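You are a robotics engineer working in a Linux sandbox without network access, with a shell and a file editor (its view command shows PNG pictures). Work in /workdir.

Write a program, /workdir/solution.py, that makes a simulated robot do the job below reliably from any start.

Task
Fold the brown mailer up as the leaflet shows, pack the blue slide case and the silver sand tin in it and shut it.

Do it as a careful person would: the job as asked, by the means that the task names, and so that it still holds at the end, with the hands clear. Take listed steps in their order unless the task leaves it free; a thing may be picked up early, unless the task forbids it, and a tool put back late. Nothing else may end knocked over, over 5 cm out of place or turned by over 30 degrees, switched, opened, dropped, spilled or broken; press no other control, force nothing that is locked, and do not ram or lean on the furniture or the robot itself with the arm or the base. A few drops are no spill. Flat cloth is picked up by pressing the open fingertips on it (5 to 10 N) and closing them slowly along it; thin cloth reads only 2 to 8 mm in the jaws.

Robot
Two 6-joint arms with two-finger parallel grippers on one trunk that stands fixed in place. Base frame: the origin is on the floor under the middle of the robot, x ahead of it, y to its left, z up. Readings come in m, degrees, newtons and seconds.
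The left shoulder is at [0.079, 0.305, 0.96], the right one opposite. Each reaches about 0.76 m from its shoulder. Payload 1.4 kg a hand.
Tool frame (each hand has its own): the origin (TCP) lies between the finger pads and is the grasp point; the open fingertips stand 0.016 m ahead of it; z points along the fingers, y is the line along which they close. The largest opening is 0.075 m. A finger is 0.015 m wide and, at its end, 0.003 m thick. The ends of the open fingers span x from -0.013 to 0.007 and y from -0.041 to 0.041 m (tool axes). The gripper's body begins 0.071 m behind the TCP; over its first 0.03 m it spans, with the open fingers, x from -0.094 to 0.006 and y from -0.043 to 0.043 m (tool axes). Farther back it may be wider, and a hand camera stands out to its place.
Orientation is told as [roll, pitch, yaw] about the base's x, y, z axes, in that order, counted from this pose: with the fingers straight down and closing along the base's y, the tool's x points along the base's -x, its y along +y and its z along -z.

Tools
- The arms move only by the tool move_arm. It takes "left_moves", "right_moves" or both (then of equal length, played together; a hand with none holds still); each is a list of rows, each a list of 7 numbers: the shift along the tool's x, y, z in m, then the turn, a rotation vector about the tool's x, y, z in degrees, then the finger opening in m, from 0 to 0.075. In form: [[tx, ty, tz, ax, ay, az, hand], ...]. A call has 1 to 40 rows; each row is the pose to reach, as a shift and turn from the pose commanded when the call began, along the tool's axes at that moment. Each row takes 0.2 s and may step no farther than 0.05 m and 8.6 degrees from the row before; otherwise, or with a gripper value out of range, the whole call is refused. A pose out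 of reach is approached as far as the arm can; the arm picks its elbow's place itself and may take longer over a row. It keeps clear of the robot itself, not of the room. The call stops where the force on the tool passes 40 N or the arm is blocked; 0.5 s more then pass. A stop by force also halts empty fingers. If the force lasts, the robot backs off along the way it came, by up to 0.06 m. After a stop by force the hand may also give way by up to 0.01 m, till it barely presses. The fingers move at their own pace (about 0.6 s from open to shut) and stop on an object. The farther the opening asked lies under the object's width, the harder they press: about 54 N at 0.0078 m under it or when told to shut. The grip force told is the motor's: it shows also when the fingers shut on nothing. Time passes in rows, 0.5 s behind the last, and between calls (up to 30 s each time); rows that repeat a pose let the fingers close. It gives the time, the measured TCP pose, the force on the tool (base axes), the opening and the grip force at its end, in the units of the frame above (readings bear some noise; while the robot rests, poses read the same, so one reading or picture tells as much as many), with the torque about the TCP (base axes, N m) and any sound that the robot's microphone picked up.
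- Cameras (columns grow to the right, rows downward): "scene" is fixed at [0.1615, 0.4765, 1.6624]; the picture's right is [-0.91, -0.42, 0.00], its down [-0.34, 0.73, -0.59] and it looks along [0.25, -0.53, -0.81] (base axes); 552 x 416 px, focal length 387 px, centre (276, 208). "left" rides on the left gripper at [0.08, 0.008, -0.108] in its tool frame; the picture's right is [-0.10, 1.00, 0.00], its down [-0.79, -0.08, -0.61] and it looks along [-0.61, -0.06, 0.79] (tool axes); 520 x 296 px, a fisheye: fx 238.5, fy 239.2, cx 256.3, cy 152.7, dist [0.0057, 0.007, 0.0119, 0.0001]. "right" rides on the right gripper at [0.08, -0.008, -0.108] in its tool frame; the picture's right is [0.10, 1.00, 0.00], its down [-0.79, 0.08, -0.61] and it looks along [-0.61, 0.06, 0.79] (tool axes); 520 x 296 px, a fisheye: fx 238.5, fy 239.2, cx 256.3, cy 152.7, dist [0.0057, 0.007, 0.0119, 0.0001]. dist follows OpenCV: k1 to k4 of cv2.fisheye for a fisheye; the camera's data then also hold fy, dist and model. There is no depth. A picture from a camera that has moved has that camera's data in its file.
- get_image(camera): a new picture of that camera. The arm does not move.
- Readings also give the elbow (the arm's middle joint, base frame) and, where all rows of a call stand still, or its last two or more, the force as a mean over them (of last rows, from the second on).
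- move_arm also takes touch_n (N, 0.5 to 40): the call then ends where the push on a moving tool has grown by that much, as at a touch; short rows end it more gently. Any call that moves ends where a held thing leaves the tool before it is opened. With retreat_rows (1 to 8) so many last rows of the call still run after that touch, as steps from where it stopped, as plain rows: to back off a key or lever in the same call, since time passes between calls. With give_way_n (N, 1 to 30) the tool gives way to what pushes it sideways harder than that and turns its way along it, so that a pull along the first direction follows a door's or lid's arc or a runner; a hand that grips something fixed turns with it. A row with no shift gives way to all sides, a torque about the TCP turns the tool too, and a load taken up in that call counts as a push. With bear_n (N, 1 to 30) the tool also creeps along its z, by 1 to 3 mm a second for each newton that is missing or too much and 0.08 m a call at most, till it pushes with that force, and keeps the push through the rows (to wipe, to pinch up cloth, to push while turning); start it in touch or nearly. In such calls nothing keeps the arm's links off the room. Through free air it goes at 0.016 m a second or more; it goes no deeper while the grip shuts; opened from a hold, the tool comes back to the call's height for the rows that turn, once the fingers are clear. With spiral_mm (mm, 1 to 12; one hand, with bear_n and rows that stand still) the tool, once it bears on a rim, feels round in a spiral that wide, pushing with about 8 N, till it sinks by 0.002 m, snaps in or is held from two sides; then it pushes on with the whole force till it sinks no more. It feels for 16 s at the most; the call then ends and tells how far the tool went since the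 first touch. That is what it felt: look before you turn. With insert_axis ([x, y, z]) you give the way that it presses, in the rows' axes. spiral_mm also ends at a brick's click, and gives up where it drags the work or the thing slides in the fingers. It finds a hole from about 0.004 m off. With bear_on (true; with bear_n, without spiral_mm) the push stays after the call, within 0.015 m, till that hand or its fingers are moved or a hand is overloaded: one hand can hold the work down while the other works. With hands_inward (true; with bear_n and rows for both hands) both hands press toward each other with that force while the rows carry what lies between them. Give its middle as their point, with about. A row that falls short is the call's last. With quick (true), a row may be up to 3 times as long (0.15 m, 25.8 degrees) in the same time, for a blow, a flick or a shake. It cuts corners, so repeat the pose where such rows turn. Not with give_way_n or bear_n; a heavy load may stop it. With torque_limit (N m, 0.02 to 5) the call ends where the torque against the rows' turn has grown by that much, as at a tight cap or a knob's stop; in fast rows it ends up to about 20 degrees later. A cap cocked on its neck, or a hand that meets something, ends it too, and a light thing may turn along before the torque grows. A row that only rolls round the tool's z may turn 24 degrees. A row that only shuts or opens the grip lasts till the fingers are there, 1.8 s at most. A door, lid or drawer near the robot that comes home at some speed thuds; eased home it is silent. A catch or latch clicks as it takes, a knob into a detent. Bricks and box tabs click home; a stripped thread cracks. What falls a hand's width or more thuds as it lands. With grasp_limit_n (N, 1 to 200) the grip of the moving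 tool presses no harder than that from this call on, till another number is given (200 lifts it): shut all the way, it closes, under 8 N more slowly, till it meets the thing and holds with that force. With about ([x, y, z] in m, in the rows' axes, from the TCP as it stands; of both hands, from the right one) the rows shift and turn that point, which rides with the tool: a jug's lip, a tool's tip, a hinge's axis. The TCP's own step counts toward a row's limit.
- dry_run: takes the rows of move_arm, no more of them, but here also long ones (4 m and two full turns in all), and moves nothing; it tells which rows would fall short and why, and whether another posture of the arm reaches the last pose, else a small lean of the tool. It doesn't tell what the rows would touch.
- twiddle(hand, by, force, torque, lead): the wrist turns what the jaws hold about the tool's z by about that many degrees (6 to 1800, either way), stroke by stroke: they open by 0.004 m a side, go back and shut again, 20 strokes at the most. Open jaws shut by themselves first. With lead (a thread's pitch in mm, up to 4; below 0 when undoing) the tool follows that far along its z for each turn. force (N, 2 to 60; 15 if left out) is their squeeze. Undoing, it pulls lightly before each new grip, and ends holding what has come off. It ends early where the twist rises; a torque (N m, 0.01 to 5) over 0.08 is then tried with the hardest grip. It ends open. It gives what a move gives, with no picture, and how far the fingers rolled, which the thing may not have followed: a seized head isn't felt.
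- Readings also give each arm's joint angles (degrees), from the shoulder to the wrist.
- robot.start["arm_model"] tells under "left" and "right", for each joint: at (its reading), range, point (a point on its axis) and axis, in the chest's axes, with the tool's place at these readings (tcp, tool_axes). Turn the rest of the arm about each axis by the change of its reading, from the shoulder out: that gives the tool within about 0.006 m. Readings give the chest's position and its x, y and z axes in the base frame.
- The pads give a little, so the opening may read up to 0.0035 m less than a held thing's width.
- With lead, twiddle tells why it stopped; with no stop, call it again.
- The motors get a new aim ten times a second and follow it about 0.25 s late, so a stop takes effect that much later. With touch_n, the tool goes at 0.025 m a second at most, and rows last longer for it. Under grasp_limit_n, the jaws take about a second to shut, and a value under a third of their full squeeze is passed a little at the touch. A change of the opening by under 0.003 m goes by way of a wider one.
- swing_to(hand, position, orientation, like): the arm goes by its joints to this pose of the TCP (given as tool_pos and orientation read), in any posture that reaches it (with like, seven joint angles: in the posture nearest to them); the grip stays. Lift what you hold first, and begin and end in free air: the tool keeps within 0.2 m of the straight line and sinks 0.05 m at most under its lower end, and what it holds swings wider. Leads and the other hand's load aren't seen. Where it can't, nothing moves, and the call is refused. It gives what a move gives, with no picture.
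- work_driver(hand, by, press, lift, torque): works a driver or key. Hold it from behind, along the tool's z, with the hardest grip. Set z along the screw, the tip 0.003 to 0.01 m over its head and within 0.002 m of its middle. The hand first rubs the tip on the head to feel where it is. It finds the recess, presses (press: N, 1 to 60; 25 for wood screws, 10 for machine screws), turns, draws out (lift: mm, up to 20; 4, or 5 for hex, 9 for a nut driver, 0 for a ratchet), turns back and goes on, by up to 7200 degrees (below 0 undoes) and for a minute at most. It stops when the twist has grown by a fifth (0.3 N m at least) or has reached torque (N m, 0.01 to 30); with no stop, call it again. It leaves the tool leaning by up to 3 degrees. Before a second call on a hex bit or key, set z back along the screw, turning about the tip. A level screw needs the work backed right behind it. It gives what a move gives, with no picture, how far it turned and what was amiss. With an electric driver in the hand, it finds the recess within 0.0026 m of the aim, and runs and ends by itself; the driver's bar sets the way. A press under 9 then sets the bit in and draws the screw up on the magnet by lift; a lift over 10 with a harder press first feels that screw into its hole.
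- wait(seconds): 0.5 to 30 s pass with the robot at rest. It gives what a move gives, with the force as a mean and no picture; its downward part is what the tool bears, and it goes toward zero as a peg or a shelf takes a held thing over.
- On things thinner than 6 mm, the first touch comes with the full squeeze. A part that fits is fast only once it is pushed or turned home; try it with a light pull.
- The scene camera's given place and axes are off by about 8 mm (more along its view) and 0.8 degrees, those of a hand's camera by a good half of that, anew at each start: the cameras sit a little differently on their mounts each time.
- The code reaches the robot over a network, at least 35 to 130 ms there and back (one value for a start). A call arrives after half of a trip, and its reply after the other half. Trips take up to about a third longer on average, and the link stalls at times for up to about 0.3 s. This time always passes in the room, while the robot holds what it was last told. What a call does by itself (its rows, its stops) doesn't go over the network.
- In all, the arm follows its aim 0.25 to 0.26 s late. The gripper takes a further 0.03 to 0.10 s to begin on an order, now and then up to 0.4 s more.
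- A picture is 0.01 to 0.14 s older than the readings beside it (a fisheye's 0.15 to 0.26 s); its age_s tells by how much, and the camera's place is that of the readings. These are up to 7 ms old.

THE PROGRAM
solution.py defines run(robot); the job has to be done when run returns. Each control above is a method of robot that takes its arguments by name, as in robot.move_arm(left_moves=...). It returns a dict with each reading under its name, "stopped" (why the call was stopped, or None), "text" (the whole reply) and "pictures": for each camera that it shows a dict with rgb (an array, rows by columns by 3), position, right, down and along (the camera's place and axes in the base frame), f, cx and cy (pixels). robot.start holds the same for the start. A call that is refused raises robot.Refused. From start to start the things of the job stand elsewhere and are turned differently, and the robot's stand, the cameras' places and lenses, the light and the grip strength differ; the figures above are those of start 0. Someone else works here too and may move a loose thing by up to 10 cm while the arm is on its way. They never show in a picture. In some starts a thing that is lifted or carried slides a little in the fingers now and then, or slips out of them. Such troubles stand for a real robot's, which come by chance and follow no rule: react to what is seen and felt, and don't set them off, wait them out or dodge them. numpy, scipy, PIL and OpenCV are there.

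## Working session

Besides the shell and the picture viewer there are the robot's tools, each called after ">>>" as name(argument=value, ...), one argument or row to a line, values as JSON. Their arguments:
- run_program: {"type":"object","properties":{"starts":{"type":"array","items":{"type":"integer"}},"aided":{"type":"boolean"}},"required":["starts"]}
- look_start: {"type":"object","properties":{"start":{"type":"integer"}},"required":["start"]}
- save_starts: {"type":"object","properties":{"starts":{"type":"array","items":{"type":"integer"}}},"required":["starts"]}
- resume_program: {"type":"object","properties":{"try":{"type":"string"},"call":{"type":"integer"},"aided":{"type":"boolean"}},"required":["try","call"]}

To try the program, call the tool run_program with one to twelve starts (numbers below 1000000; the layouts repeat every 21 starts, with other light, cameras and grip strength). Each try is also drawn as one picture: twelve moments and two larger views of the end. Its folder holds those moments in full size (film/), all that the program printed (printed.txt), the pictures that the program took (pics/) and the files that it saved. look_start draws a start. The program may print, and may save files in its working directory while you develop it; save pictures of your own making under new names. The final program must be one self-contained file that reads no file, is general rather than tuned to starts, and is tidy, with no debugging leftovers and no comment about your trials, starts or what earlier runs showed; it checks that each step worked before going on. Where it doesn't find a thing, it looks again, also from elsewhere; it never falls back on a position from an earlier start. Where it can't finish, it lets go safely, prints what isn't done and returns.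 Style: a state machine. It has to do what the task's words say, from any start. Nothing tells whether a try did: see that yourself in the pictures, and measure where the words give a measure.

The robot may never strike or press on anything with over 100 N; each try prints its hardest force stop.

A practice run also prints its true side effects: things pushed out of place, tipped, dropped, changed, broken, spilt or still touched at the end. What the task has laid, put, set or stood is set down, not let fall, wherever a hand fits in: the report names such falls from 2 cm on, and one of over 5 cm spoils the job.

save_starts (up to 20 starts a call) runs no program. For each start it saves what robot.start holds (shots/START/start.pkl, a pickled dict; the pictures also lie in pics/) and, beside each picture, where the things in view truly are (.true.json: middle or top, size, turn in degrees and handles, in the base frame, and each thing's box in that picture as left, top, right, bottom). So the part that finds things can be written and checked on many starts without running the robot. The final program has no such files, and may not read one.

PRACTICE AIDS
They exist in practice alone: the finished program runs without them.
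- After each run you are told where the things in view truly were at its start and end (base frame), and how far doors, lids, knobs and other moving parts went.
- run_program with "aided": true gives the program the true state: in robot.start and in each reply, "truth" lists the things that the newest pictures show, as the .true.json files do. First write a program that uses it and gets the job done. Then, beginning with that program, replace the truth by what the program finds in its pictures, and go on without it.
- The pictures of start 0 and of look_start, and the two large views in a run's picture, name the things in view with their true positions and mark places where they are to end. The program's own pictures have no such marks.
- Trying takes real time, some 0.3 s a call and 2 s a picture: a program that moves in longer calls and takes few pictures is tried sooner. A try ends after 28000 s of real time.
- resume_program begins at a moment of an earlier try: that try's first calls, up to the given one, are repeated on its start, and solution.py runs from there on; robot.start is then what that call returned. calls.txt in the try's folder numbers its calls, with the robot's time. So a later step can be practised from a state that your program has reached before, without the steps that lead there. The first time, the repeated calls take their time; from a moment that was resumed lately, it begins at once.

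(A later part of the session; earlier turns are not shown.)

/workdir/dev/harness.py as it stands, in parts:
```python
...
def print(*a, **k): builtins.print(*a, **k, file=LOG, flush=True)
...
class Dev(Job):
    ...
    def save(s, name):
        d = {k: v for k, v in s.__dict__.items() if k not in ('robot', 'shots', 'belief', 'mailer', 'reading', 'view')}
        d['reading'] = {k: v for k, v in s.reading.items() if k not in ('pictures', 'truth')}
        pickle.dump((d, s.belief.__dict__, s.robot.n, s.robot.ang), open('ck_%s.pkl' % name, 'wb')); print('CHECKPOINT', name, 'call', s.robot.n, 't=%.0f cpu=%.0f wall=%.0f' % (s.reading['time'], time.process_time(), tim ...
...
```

View /workdir/runs/073_start141/film.png

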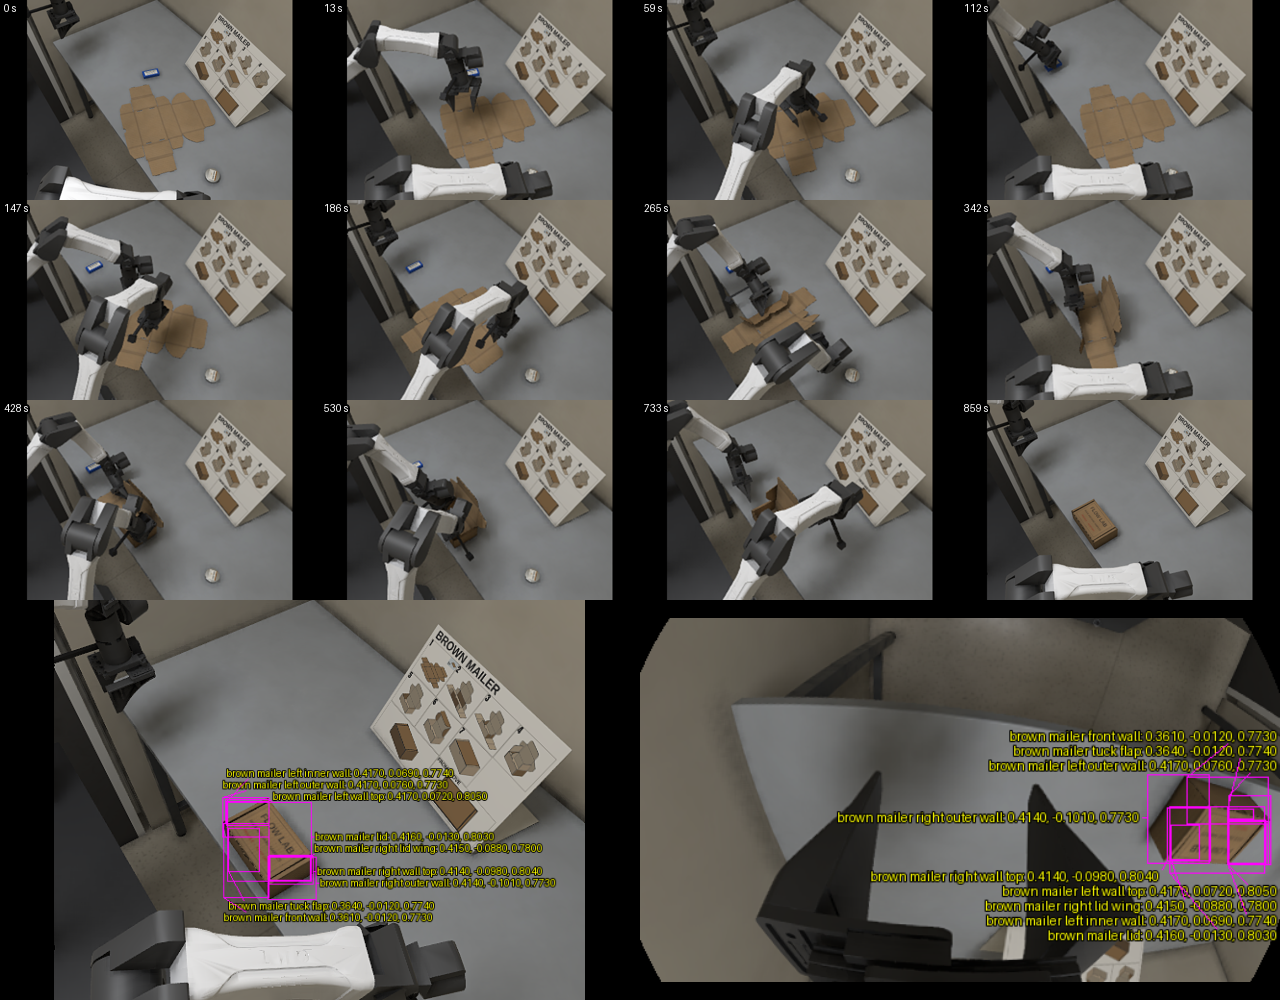

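View /workdir/runs/073_start106/film.png

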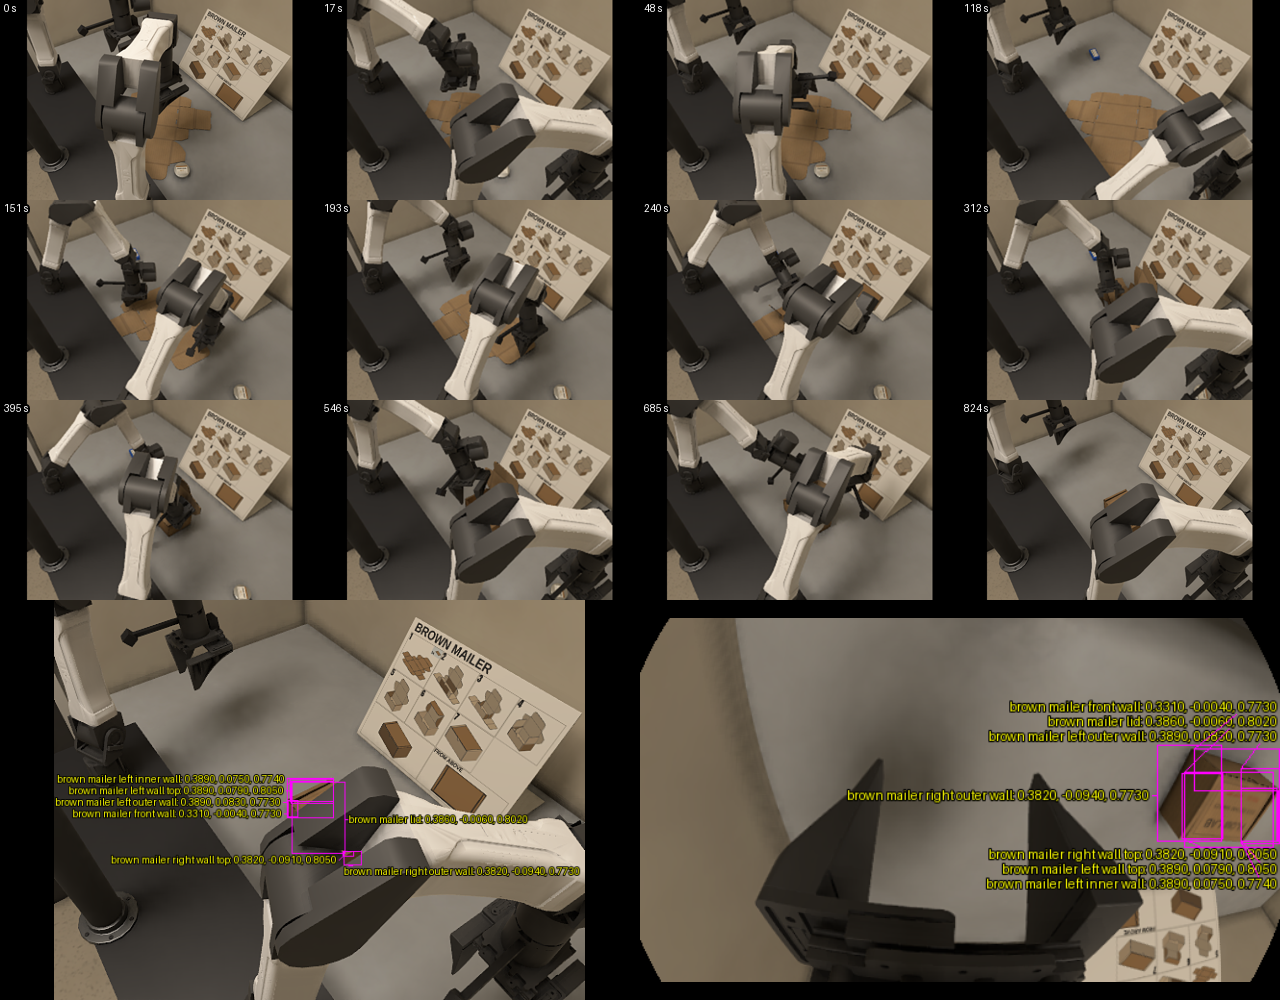

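View /workdir/runs/073_start114/film.png

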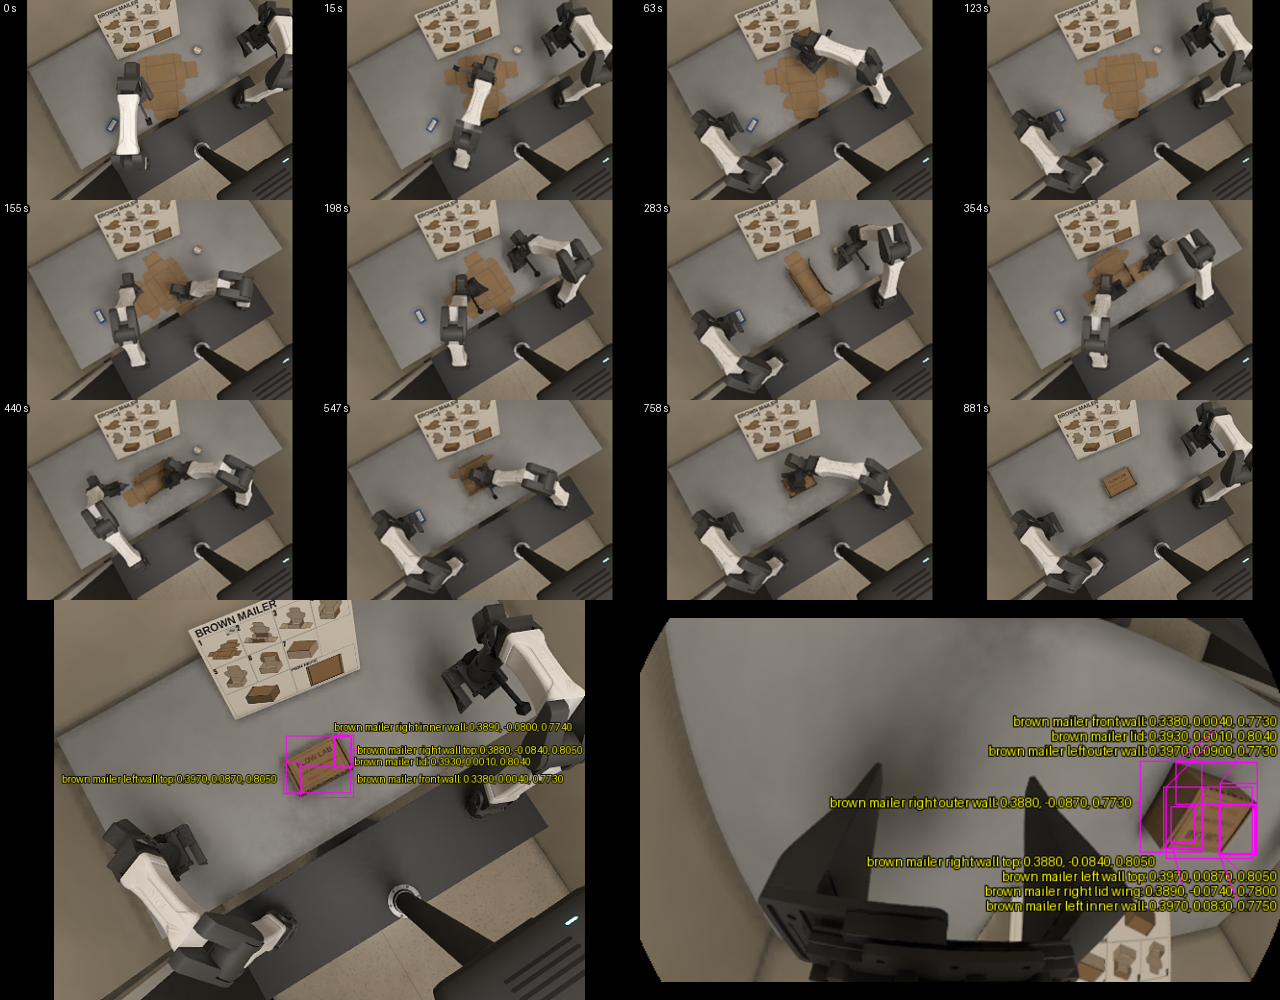

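```bash
cd /workdir && for s in 141 106; do echo == $s; grep -n -i "left the tool" runs/073_start$s/calls.txt | cut -c1-300; head -3 runs/073_start$s/calls.txt | cut -c1-250; ls runs/073_start$s/pics | grep png | tr '\n' ' '; echo; done; grep -n "def pack" -A75 solution.py | head -170
```

```text
== 141
1 0.1 s get_image
2 0.9 s move_arm
3 1.7 s move_arm
000_left.png 000_right.png 000_scene.png 001_scene.png 009_scene.png 012_left.png 014_left.png 017_left.png 020_left.png 022_left.png 026_left.png 029_right.png 031_right.png 034_right.png 037_right.png 039_right.png 043_right.png 046_left.png 048_left.png 065_left.png 068_right.png 069_left.png 079_left.png 080_right.png 083_left.png 085_right.png 086_left.png 097_left.png 098_right.png 100_left.png 103_right.png 109_left.png 110_right.png 117_left.png 122_right.png 131_right.png 135_right.png 140_left.png 149_left.png 156_right.png 158_right.png 174_left.png 175_right.png 180_left.png 186_left.png 191_left.png 198_right.png 202_right.png 204_right.png 207_right.png 212_left.png 217_right.png 223_right.png 234_right.png 243_right.png 249_left.png 253_left.png 255_left.png 258_left.png 260_left.png 266_left.png 279_left.png 287_right.png 289_right.png 300_left.png 305_right.png 309_right.png 311_right.png 313_right.png 325_right.png 329_left.png 331_left.png 342_left.png 346_left.png 348_right.png 362_right.png 363_left.png 365_right.png 367_left.png 380_left.png 381_right.png 384_left.png 388_right.png 395_right.png 403_left.png 410_right.png 430_left.png 434_right.png 
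== 106
1 0.1 s get_image
2 0.9 s move_arm
3 1.7 s move_arm
000_left.png 000_right.png 000_scene.png 001_scene.png 009_scene.png 012_left.png 014_left.png 017_left.png 019_left.png 022_left.png 026_left.png 029_right.png 031_right.png 034_right.png 036_right.png 039_right.png 043_right.png 046_right.png 048_right.png 063_left.png 065_right.png 077_left.png 078_right.png 080_left.png 082_right.png 089_left.png 090_right.png 097_left.png 102_right.png 111_right.png 116_right.png 120_left.png 130_left.png 137_right.png 139_right.png 155_left.png 156_right.png 161_left.png 168_left.png 172_left.png 179_right.png 183_right.png 185_right.png 189_right.png 193_left.png 199_right.png 204_right.png 215_right.png 224_right.png 231_left.png 234_left.png 236_left.png 240_left.png 242_left.png 247_left.png 260_left.png 269_right.png 271_right.png 281_left.png 285_right.png 289_right.png 291_right.png 293_right.png 304_right.png 308_left.png 310_left.png 321_left.png 325_left.png 327_right.png 341_right.png 342_left.png 344_right.png 346_left.png 360_left.png 361_right.png 363_left.png 368_right.png 376_right.png 383_left.png 389_right.png 410_left.png 414_right.png 
1240:    def pack(self, name):
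1241-        """Take an item from the table and set it down in the box, beside the other one."""
1242-        if np.hypot(*self.local(*self.items[name][:2], 0)[:2]) < 110 and self.find_inside(name):
1243-            return
1244-        cramped = abs(self.items[name][1]) < 180 or self.hand_for(name)[2] < 275 or self.tries['pack', name] == 4
1245-        held = None if cramped else self.take(name, [PACKING_TILT])
1246-        if held is None:
1247-            return self.park(name)
1248-        hand, azimuth, tilt = held
1249-        x = next((np.clip(other - 54 * np.sign(other), -40, 40) for other in self.packed.values()), 24)
1250-        start, ahead = self.local(*self.items[name][:2], 4), wrap(self.mailer.yaw + 90)
1251-        beside = np.sign(start[0]) * min(abs(start[0]), 200)
1252-        self.bring(name, hand, [(*start, azimuth, tilt), (*start + 35 * UP, azimuth, tilt), (beside, -70, 90, ahead, tilt), (x, -70, 90, ahead, tilt),
1253-                                (x, -8, 88, ahead, tilt), (x, 3, 50, ahead, tilt), (x, 4, 7, ahead, tilt)])
1254-        R = self.pose(hand)[1]
1255-        self.go(hand, *[self.way(hand, np.array([x, y, z]), R) for y, z in ((2, 32), (-20, 75), (-75, 110))], step=15, hold=1)
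1256-        self.unsure(1, 0.5)
1257-        if not self.find_inside(name, hand):
1258-            raise Trouble(f'the {name} is not seen in the box')
1259-
1260-    def find_inside(self, name, first='right'):
1261-        for hand in (first, OTHER[first]):
1262-            self.overlook(hand)
1263-            score, pose = find_item(self.belief.corrected(self.view)[0], name, self.mailer.origin[:2], (36, 60), TABLE + CARD)
1264-            self.rest(hand)
1265-            if score > PLAIN[name] - 0.05:
1266-                self.packed[name] = self.local(*pose[:2], 0)[0]
1267-                self.others.pop(name, None)
1268-                return True
1269-        return False
1270-
1271-    def overlook(self, hand):
1272-        """Look into the box from above a side wall."""
1273-        side = -SIDE[hand]
1274-        self.fly(hand, self.way(hand, (65 * side, -12, 115), aim(90 + 90 * side, 0, 180), grip=OPEN))
1275-        self.see(hand)
1276-
1277-    # ------------------------------------------------------------ laying the blank out
1278-    def course(self, yaw):
1279-        """Poses through which the flat blank gets to its work place, with the lid to one side, clear of the leaflet."""
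1280-        start = self.belief.mean[PLACE]
1281-        goal = np.array([min(self.foot - 252, 440), -50 * unit(yaw)[0], start[2] + wrap(yaw - start[2])])
1282-        poses = np.linspace(start, goal, int(np.abs((goal - start) * [1, 1, 3]).max() / 12) + 3)
1283-        for pose in poses[1:-1]:
1284-            extent = (BLANK @ rotv(UP, pose[2]).T)[:, 0]
1285-            pose[0] = min(max(pose[0], self.table[0, 0] - 125 - extent.min()), self.foot - 22 - extent.max())
1286-        return poses
1287-
1288-    def clear(self):
1289-        for name in SIZE:
1290-            if not self.at_hand(name):
1291-                self.park(name)
1292-                self.rest(self.hand_for(name)[0])
1293-
1294-    def track(self, hand, spot, poses):
1295-        """Where a hand presses on a spot of the blank at each pose (in the mailer's present frame), its axes, and how well that suits."""
1296-        places = np.array([pose[:2] + (rotv(UP, pose[2]) @ [*spot, 0])[:2] for pose in poses])
1297-        inset, (x, y) = places[:, 0].min() - self.table[0, 0] - 15, places.mean(0) - (MIRROR[hand] @ SHOULDER)[:2]
1298-        places, options = np.array([self.local(*place, CARD) for place in places]), []
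1299-        # Upright fingers are best: tilted ones dig in when they are pushed ahead.
1300-        for tilt, roll in itertools.product((3, 8, 14, 22), (0, 45, 90)):
1301-            R = self.heading(np.degrees(np.arctan2(y, x)), tilt, 180 - SIDE[hand] * roll)
1302-            postures = [self.posture(hand, place, R) for place in places[[0, len(places) // 2, -1]]]
1303-            margin = min(15, *[min(margin, off_trunk(hand, q, 0)) for q, margin in postures])
1304-            options.append((places, R, min(margin, inset) - tilt / 3 - roll / 90))
1305-            if margin == 15:
1306-                break
1307-        return max(options, key=lambda option: option[2])
1308-
1309-    def drag(self):
1310-        """Slide the blank along a stretch of its course, with the shut fingertips of both hands pressed on flaps far apart."""
1311-        poses = self.path[:len(self.path) // 2 + 1] if abs(self.path[-1, 2] - self.path[0, 2]) > 50 else self.path
1312-        across = {spot: np.array([(rotv(UP, pose[2]) @ [*spot, 0])[1] for pose in poses]) for spot in PRESS_SPOTS}
1313-        pairs = {(a, b): (across[a] - across[b]).min() for a, b in itertools.permutations(PRESS_SPOTS, 2)}
1314-        track = functools.cache(lambda hand, spot: self.track(hand, spot, poses))
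1315-        pairs = sorted((pair for pair in pairs if pairs[pair] > 215),
```

```bash
cd /workdir && for s in 141 106; do echo == $s; sed -n '255,372p' runs/073_start$s/calls.txt | awk '{printf "%s:%s:%s ", $1,$2,substr($4,1,5)} END{print ""}'; done
python3 - <<'E'
from PIL import Image, ImageDraw
import glob,os
for s,ns in ((141,[279,287,289,300,305,309,311,313,325,329,331,342,346,348,362,363]),(106,[260,269,271,281,285,289,291,293,304,308,310,321,325,327,341,342])):
    im=Image.new('RGB',(4*390,4*222))
    for i,n in enumerate(ns):
        f=glob.glob(f'runs/073_start{s}/pics/{n:03d}_*.png')[0]
        p=Image.open(f).convert('RGB').resize((390,222)); ImageDraw.Draw(p).text((4,4),os.path.basename(f),fill=(255,255,0))
        im.paste(p,((i%4)*390,(i//4)*222))
    im.save(f'/tmp/pack_{s}.png')
E
```

```text
== 141
255:562.7:move_ 256:563.7:move_ 257:564.5:swing 258:567.6:move_ 259:568.4:swing 260:575.4:move_ 261:575.5:get_i 262:582.1:move_ 263:582.9:swing 264:590.1:move_ 265:590.2:get_i 266:597.0:move_ 267:597.9:swing 268:600.9:move_ 269:601.0:get_i 270:602.7:move_ 271:602.8:get_i 272:604.4:move_ 273:604.6:get_i 274:606.2:move_ 275:607.0:move_ 276:608.6:move_ 277:615.6:move_ 278:616.5:move_ 279:617.3:move_ 280:618.7:move_ 281:619.9:move_ 282:622.9:move_ 283:627.8:move_ 284:627.9:get_i 285:631.8:move_ 286:632.6:swing 287:635.8:move_ 288:635.9:get_i 289:637.4:move_ 290:637.5:get_i 291:638.9:move_ 292:640.9:move_ 293:647.8:move_ 294:648.6:move_ 295:649.4:move_ 296:650.8:move_ 297:652.6:move_ 298:655.7:move_ 299:660.5:move_ 300:660.6:get_i 301:664.7:move_ 302:665.5:swing 303:670.7:move_ 304:670.8:get_i 305:675.5:move_ 306:675.6:get_i 307:677.5:move_ 308:680.3:move_ 309:681.4:move_ 310:683.4:move_ 311:685.3:move_ 312:686.8:move_ 313:689.2:move_ 314:690.8:move_ 315:691.8:move_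 316:693.6:move_ 317:694.6:move_ 318:695.8:move_ 319:695.9:get_i 320:697.1:get_i 321:701.7:move_ 322:701.8:get_i 323:706.1:move_ 324:706.2:get_i 325:708.1:move_ 326:710.4:move_ 327:711.4:move_ 328:713.4:move_ 329:715.2:move_ 330:716.6:move_ 331:719.1:move_ 332:720.7:move_ 333:721.7:move_ 334:723.5:move_ 335:724.5:move_ 336:725.5:move_ 337:725.6:get_i 338:726.9:get_i 339:732.8:move_ 340:732.9:get_i 341:734.3:move_ 342:737.1:move_ 343:738.5:move_ 344:738.6:get_i 345:740.1:move_ 346:743.1:move_ 347:750.0:move_ 348:752.0:move_ 349:753.6:move_ 350:755.0:move_ 351:755.1:get_i 352:757.8:move_ 353:763.5:move_ 354:764.3:swing 355:770.3:move_ 356:771.1:swing 357:776.6:move_ 358:776.7:get_i 359:778.0:move_ 360:778.8:move_ 361:779.6:move_ 362:780.4:move_ 363:783.7:move_ 364:789.4:move_ 365:789.5:get_i 366:791.6:move_ 367:794.9:move_ 368:796.5:move_ 369:799.9:move_ 370:801.5:move_ 371:802.9:move_ 372:805.2:move_ 
== 106
255:569.8:get_i 256:571.3:move_ 257:573.1:move_ 258:579.7:move_ 259:580.5:move_ 260:581.2:move_ 261:582.6:move_ 262:585.1:move_ 263:588.1:move_ 264:592.9:move_ 265:593.0:get_i 266:597.5:move_ 267:598.3:swing 268:602.7:move_ 269:602.8:get_i 270:604.3:move_ 271:604.3:get_i 272:605.8:move_ 273:606.6:move_ 274:609.2:move_ 275:616.8:move_ 276:617.6:move_ 277:619.0:move_ 278:620.6:move_ 279:623.6:move_ 280:628.4:move_ 281:628.5:get_i 282:633.0:move_ 283:633.8:swing 284:639.0:move_ 285:639.0:get_i 286:644.3:move_ 287:644.3:get_i 288:646.2:move_ 289:648.6:move_ 290:649.5:move_ 291:651.8:move_ 292:653.6:move_ 293:655.1:move_ 294:657.4:move_ 295:659.0:move_ 296:660.0:move_ 297:661.8:move_ 298:662.8:move_ 299:663.8:move_ 300:663.9:get_i 301:665.4:get_i 302:669.7:move_ 303:669.8:get_i 304:674.0:move_ 305:674.1:get_i 306:676.0:move_ 307:678.4:move_ 308:679.4:move_ 309:681.3:move_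 310:683.2:move_ 311:684.6:move_ 312:687.0:move_ 313:688.7:move_ 314:689.7:move_ 315:691.5:move_ 316:692.5:move_ 317:693.5:move_ 318:693.5:get_i 319:694.9:get_i 320:701.1:move_ 321:701.2:get_i 322:702.5:move_ 323:703.3:move_ 324:705.9:move_ 325:707.3:move_ 326:707.4:get_i 327:708.8:move_ 328:711.6:move_ 329:718.4:move_ 330:720.4:move_ 331:722.0:move_ 332:723.4:move_ 333:723.5:get_i 334:725.8:move_ 335:731.8:move_ 336:732.6:swing 337:738.0:move_ 338:738.8:swing 339:744.4:move_ 340:744.5:get_i 341:745.8:move_ 342:746.5:move_ 343:747.3:move_ 344:750.3:move_ 345:755.9:move_ 346:756.0:get_i 347:758.1:move_ 348:761.4:move_ 349:763.0:move_ 350:765.8:move_ 351:767.4:move_ 352:769.3:move_ 353:770.7:move_ 354:772.1:move_ 355:773.5:move_ 356:778.5:move_ 357:787.1:wait 358:788.9:move_ 359:790.9:move_ 360:796.9:move_ 361:797.7:swing 362:801.1:move_ 363:801.9:swing 364:807.1:move_ 365:807.2:get_i 366:812.4:move_ 367:813.2:swing 368:818.0:move_ 369:818.1:get_i 370:822.9:move_ 371:823.6:swing 
```

View /tmp/pack_141.png

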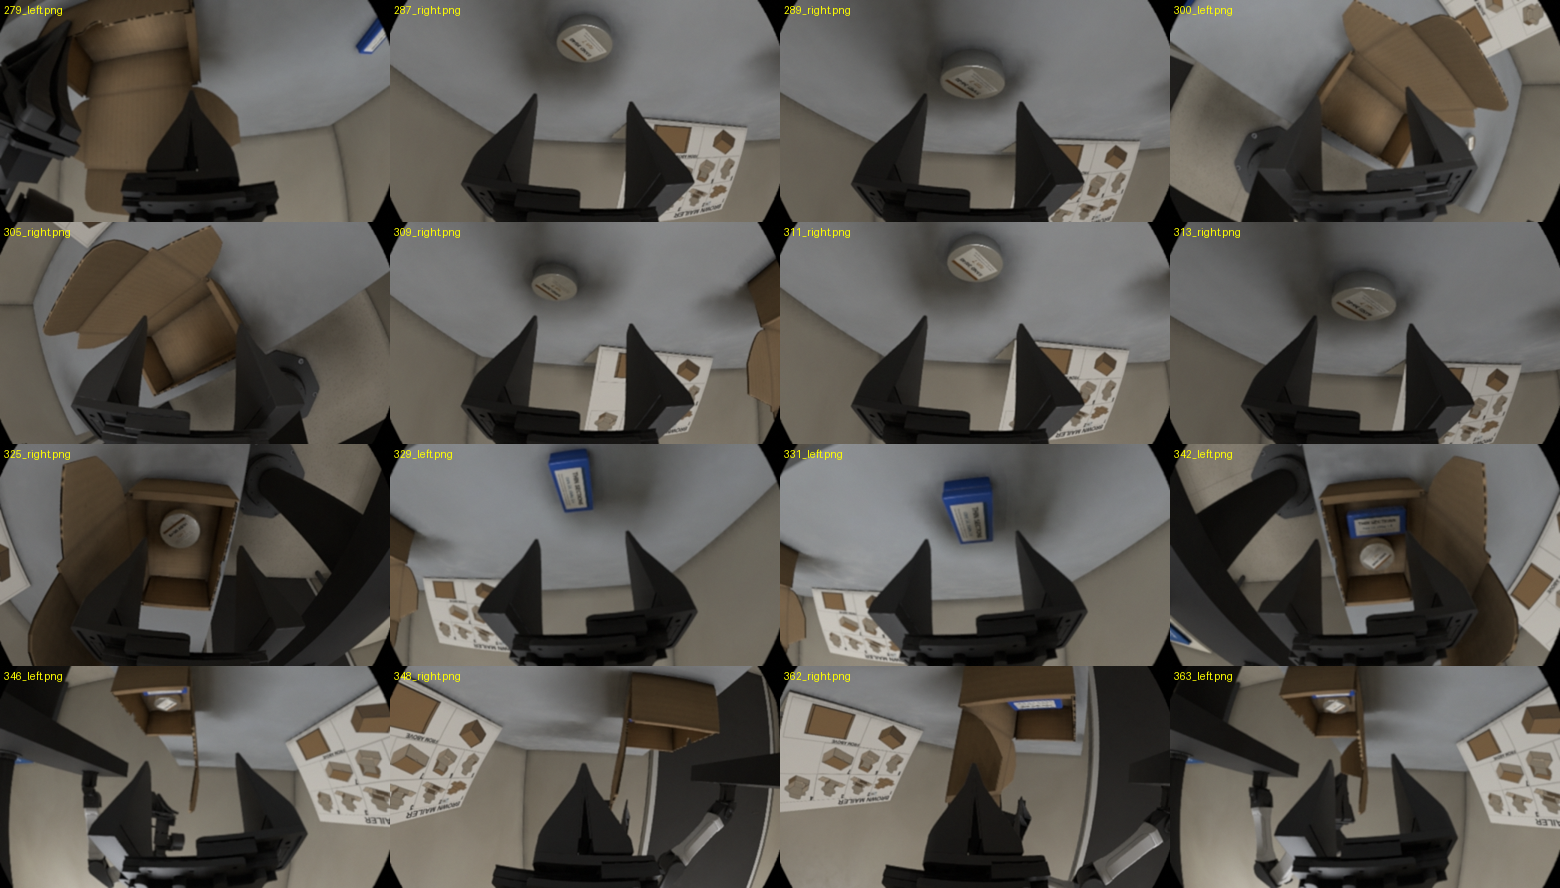

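View /tmp/pack_106.png

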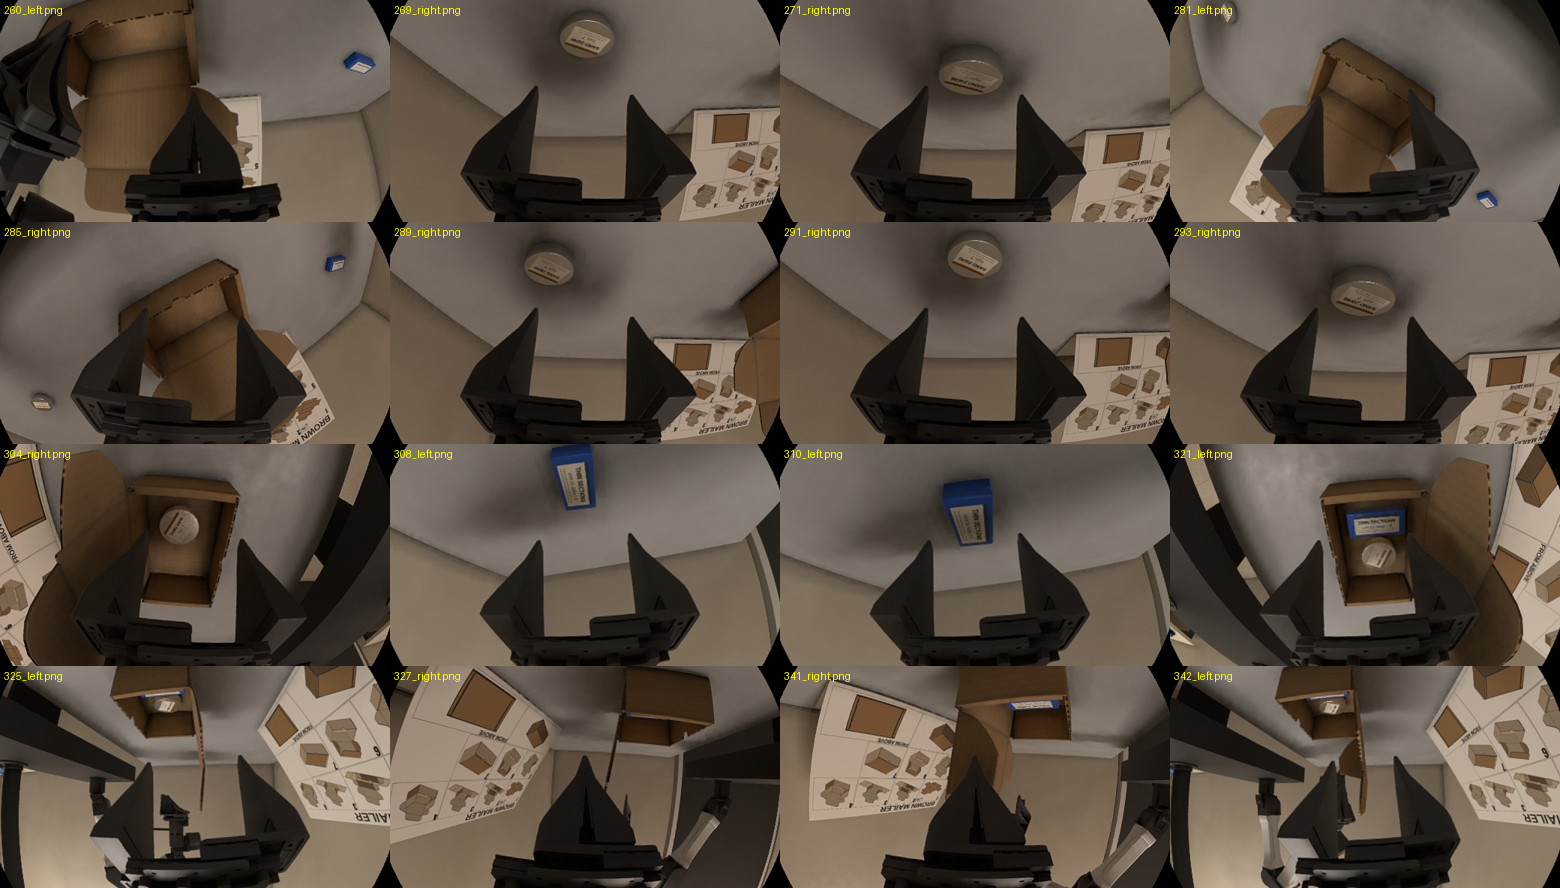

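```bash
cd /workdir && python3 - <<'E'
from PIL import Image, ImageDraw
import glob,os,json,numpy as np,cv2
starts=[141,115,112,106,107,108,109,111,114,116,117,124]
im=Image.new('RGB',(3*520,4*296)); end=Image.new('RGB',(3*520,4*296))
for i,s in enumerate(starts):
    fs=sorted(f for f in glob.glob(f'runs/073_start{s}/pics/*.png') if 'scene' not in f)
    best=None
    for f in fs[len(fs)*55//100:]:
        a=np.array(Image.open(f).convert('RGB')).astype(int)
        c=a[40:190,190:350]
        blue=((c[...,2]>c[...,0]+25)&(c[...,2]>c[...,1]+10)).sum()
        brown=((c[...,0]>c[...,2]*1.6)&(c[...,0]>30)).sum()
        if brown>4000 and blue>400: best=f
    print(s,best, open(f'runs/073_start{s}/printed.txt').read().strip().replace('\n',' | ')[:260])
    if best:
        p=Image.open(best).convert('RGB'); ImageDraw.Draw(p).text((4,4),f'{s} '+os.path.basename(best),fill=(255,255,0)); im.paste(p,((i%3)*520,(i//3)*296))
    p=Image.open(fs[-1]).convert('RGB'); ImageDraw.Draw(p).text((4,4),f'{s} '+os.path.basename(fs[-1]),fill=(255,255,0)); end.paste(p,((i%3)*520,(i//3)*296))
im.save('/tmp/inside_all.png'); end.save('/tmp/end_all.png')
E
for s in 141 115 112 106 107 108 109 111 114 116 117 124; do cmp solution.py runs/073_start$s/solution.py; done; grep -nE "open\(|truth|pickle|imwrite|\.save\(|import " solution.py
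```

```text
141 runs/073_start141/pics/342_left.png pack: the robot stopped: stopped in row 9 (right hand): the held thing left the tool; the commanded pose is now the measured one | The mailer is folded up, packed and shut.
115 runs/073_start115/pics/364_left.png The mailer is folded up, packed and shut.
112 runs/073_start112/pics/330_left.png The mailer is folded up, packed and shut.
106 runs/073_start106/pics/383_left.png pack: the robot stopped: stopped in row 8 (right hand): the held thing left the tool; the commanded pose is now the measured one | The mailer is folded up, packed and shut.
107 runs/073_start107/pics/374_left.png The mailer is folded up, packed and shut.
108 runs/073_start108/pics/367_left.png The mailer is folded up, packed and shut.
109 runs/073_start109/pics/362_left.png The mailer is folded up, packed and shut.
111 runs/073_start111/pics/336_left.png The mailer is folded up, packed and shut.
114 runs/073_start114/pics/365_left.png close: the lid is not in sight | The mailer is folded up, packed and shut.
116 runs/073_start116/pics/300_left.png The mailer is folded up, packed and shut.
117 runs/073_start117/pics/358_left.png The mailer is folded up, packed and shut.
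124 runs/073_start124/pics/300_left.png The mailer is folded up, packed and shut.
5:import collections
6:import contextlib
7:import copy
8:import functools
9:import itertools
10:import re
12:import cv2
13:import numpy as np
14:from scipy import ndimage
15:from scipy.spatial.distance import cdist
16:from scipy.spatial.transform import Rotation as Rot
1773:    def reopen(self, side=1):
```

View /tmp/inside_all.png

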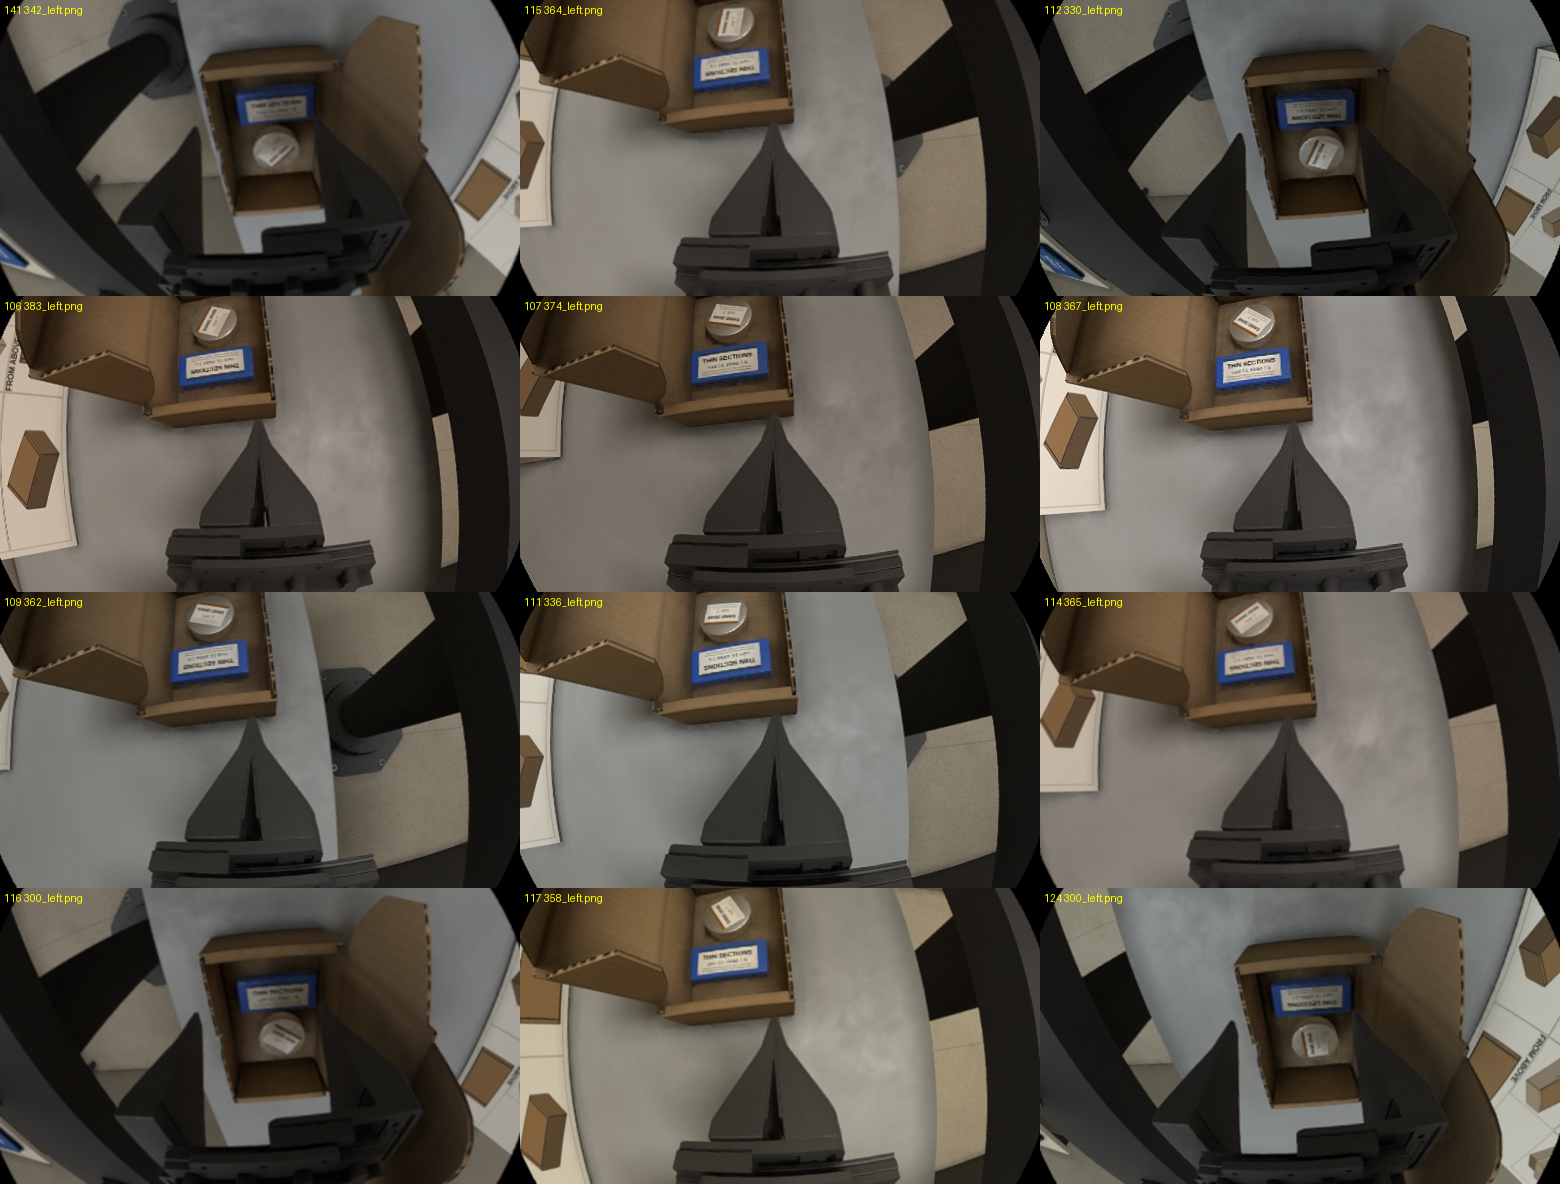

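View /tmp/end_all.png

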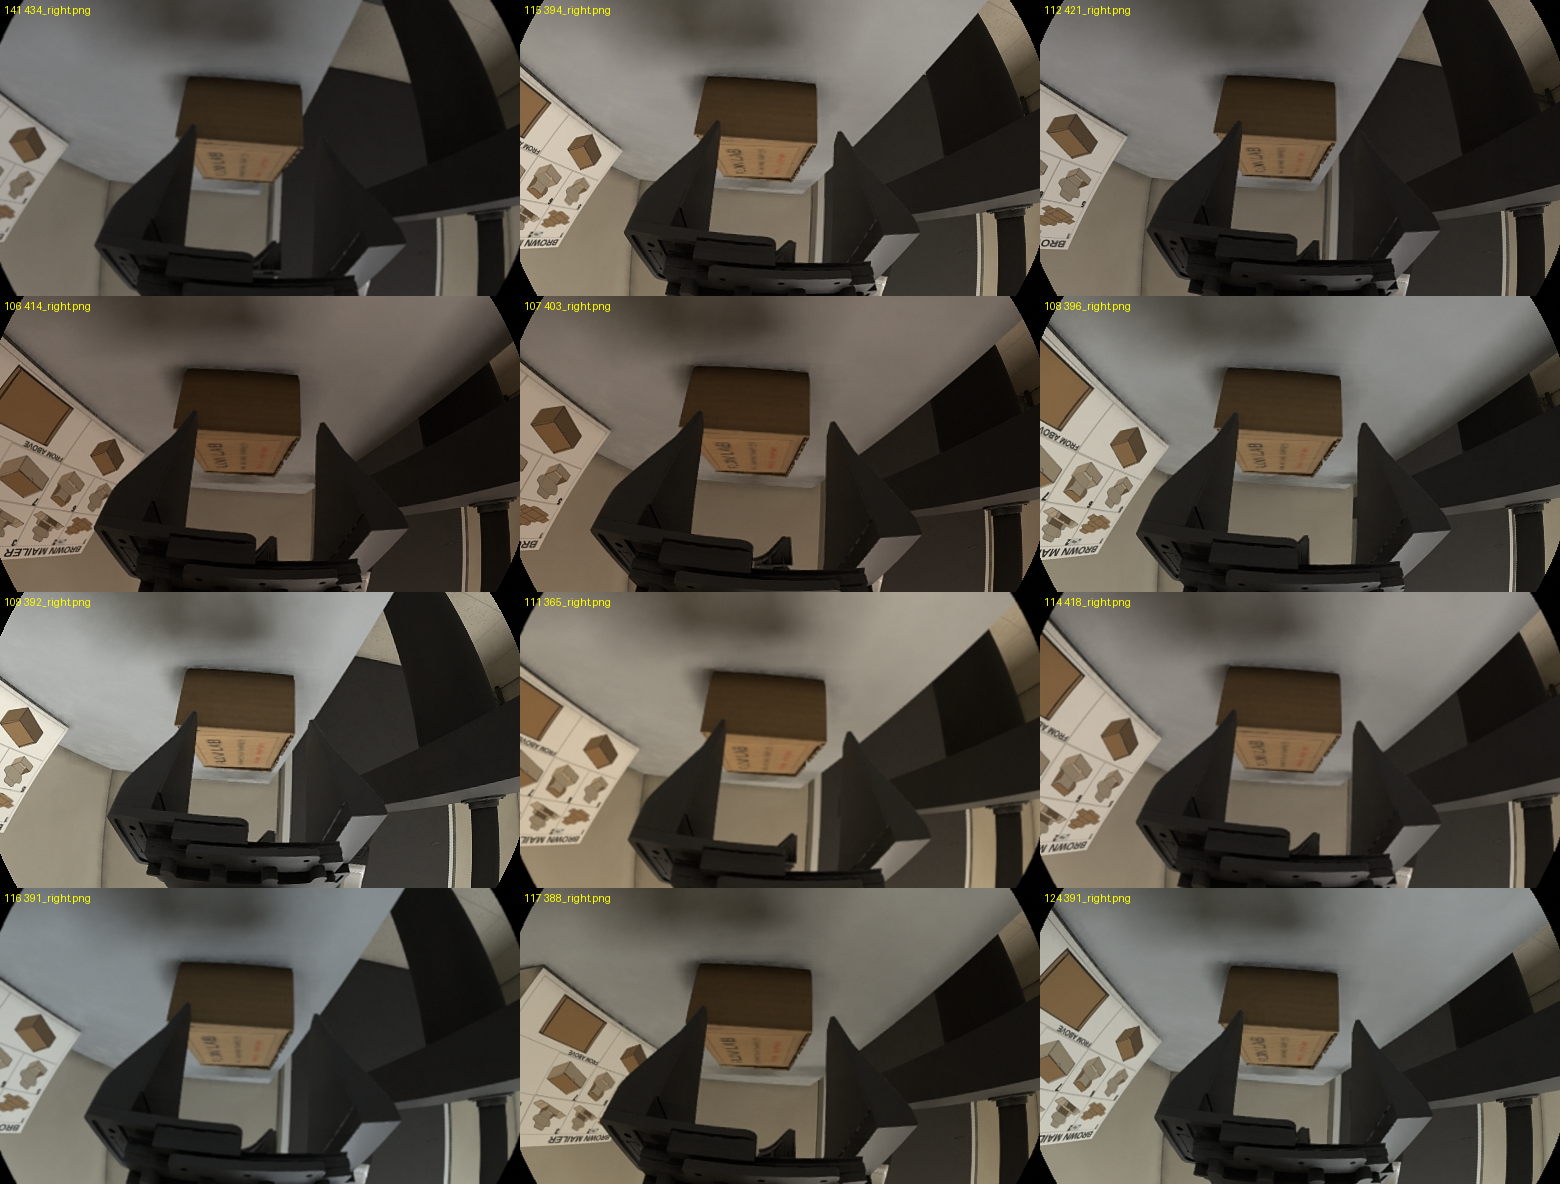

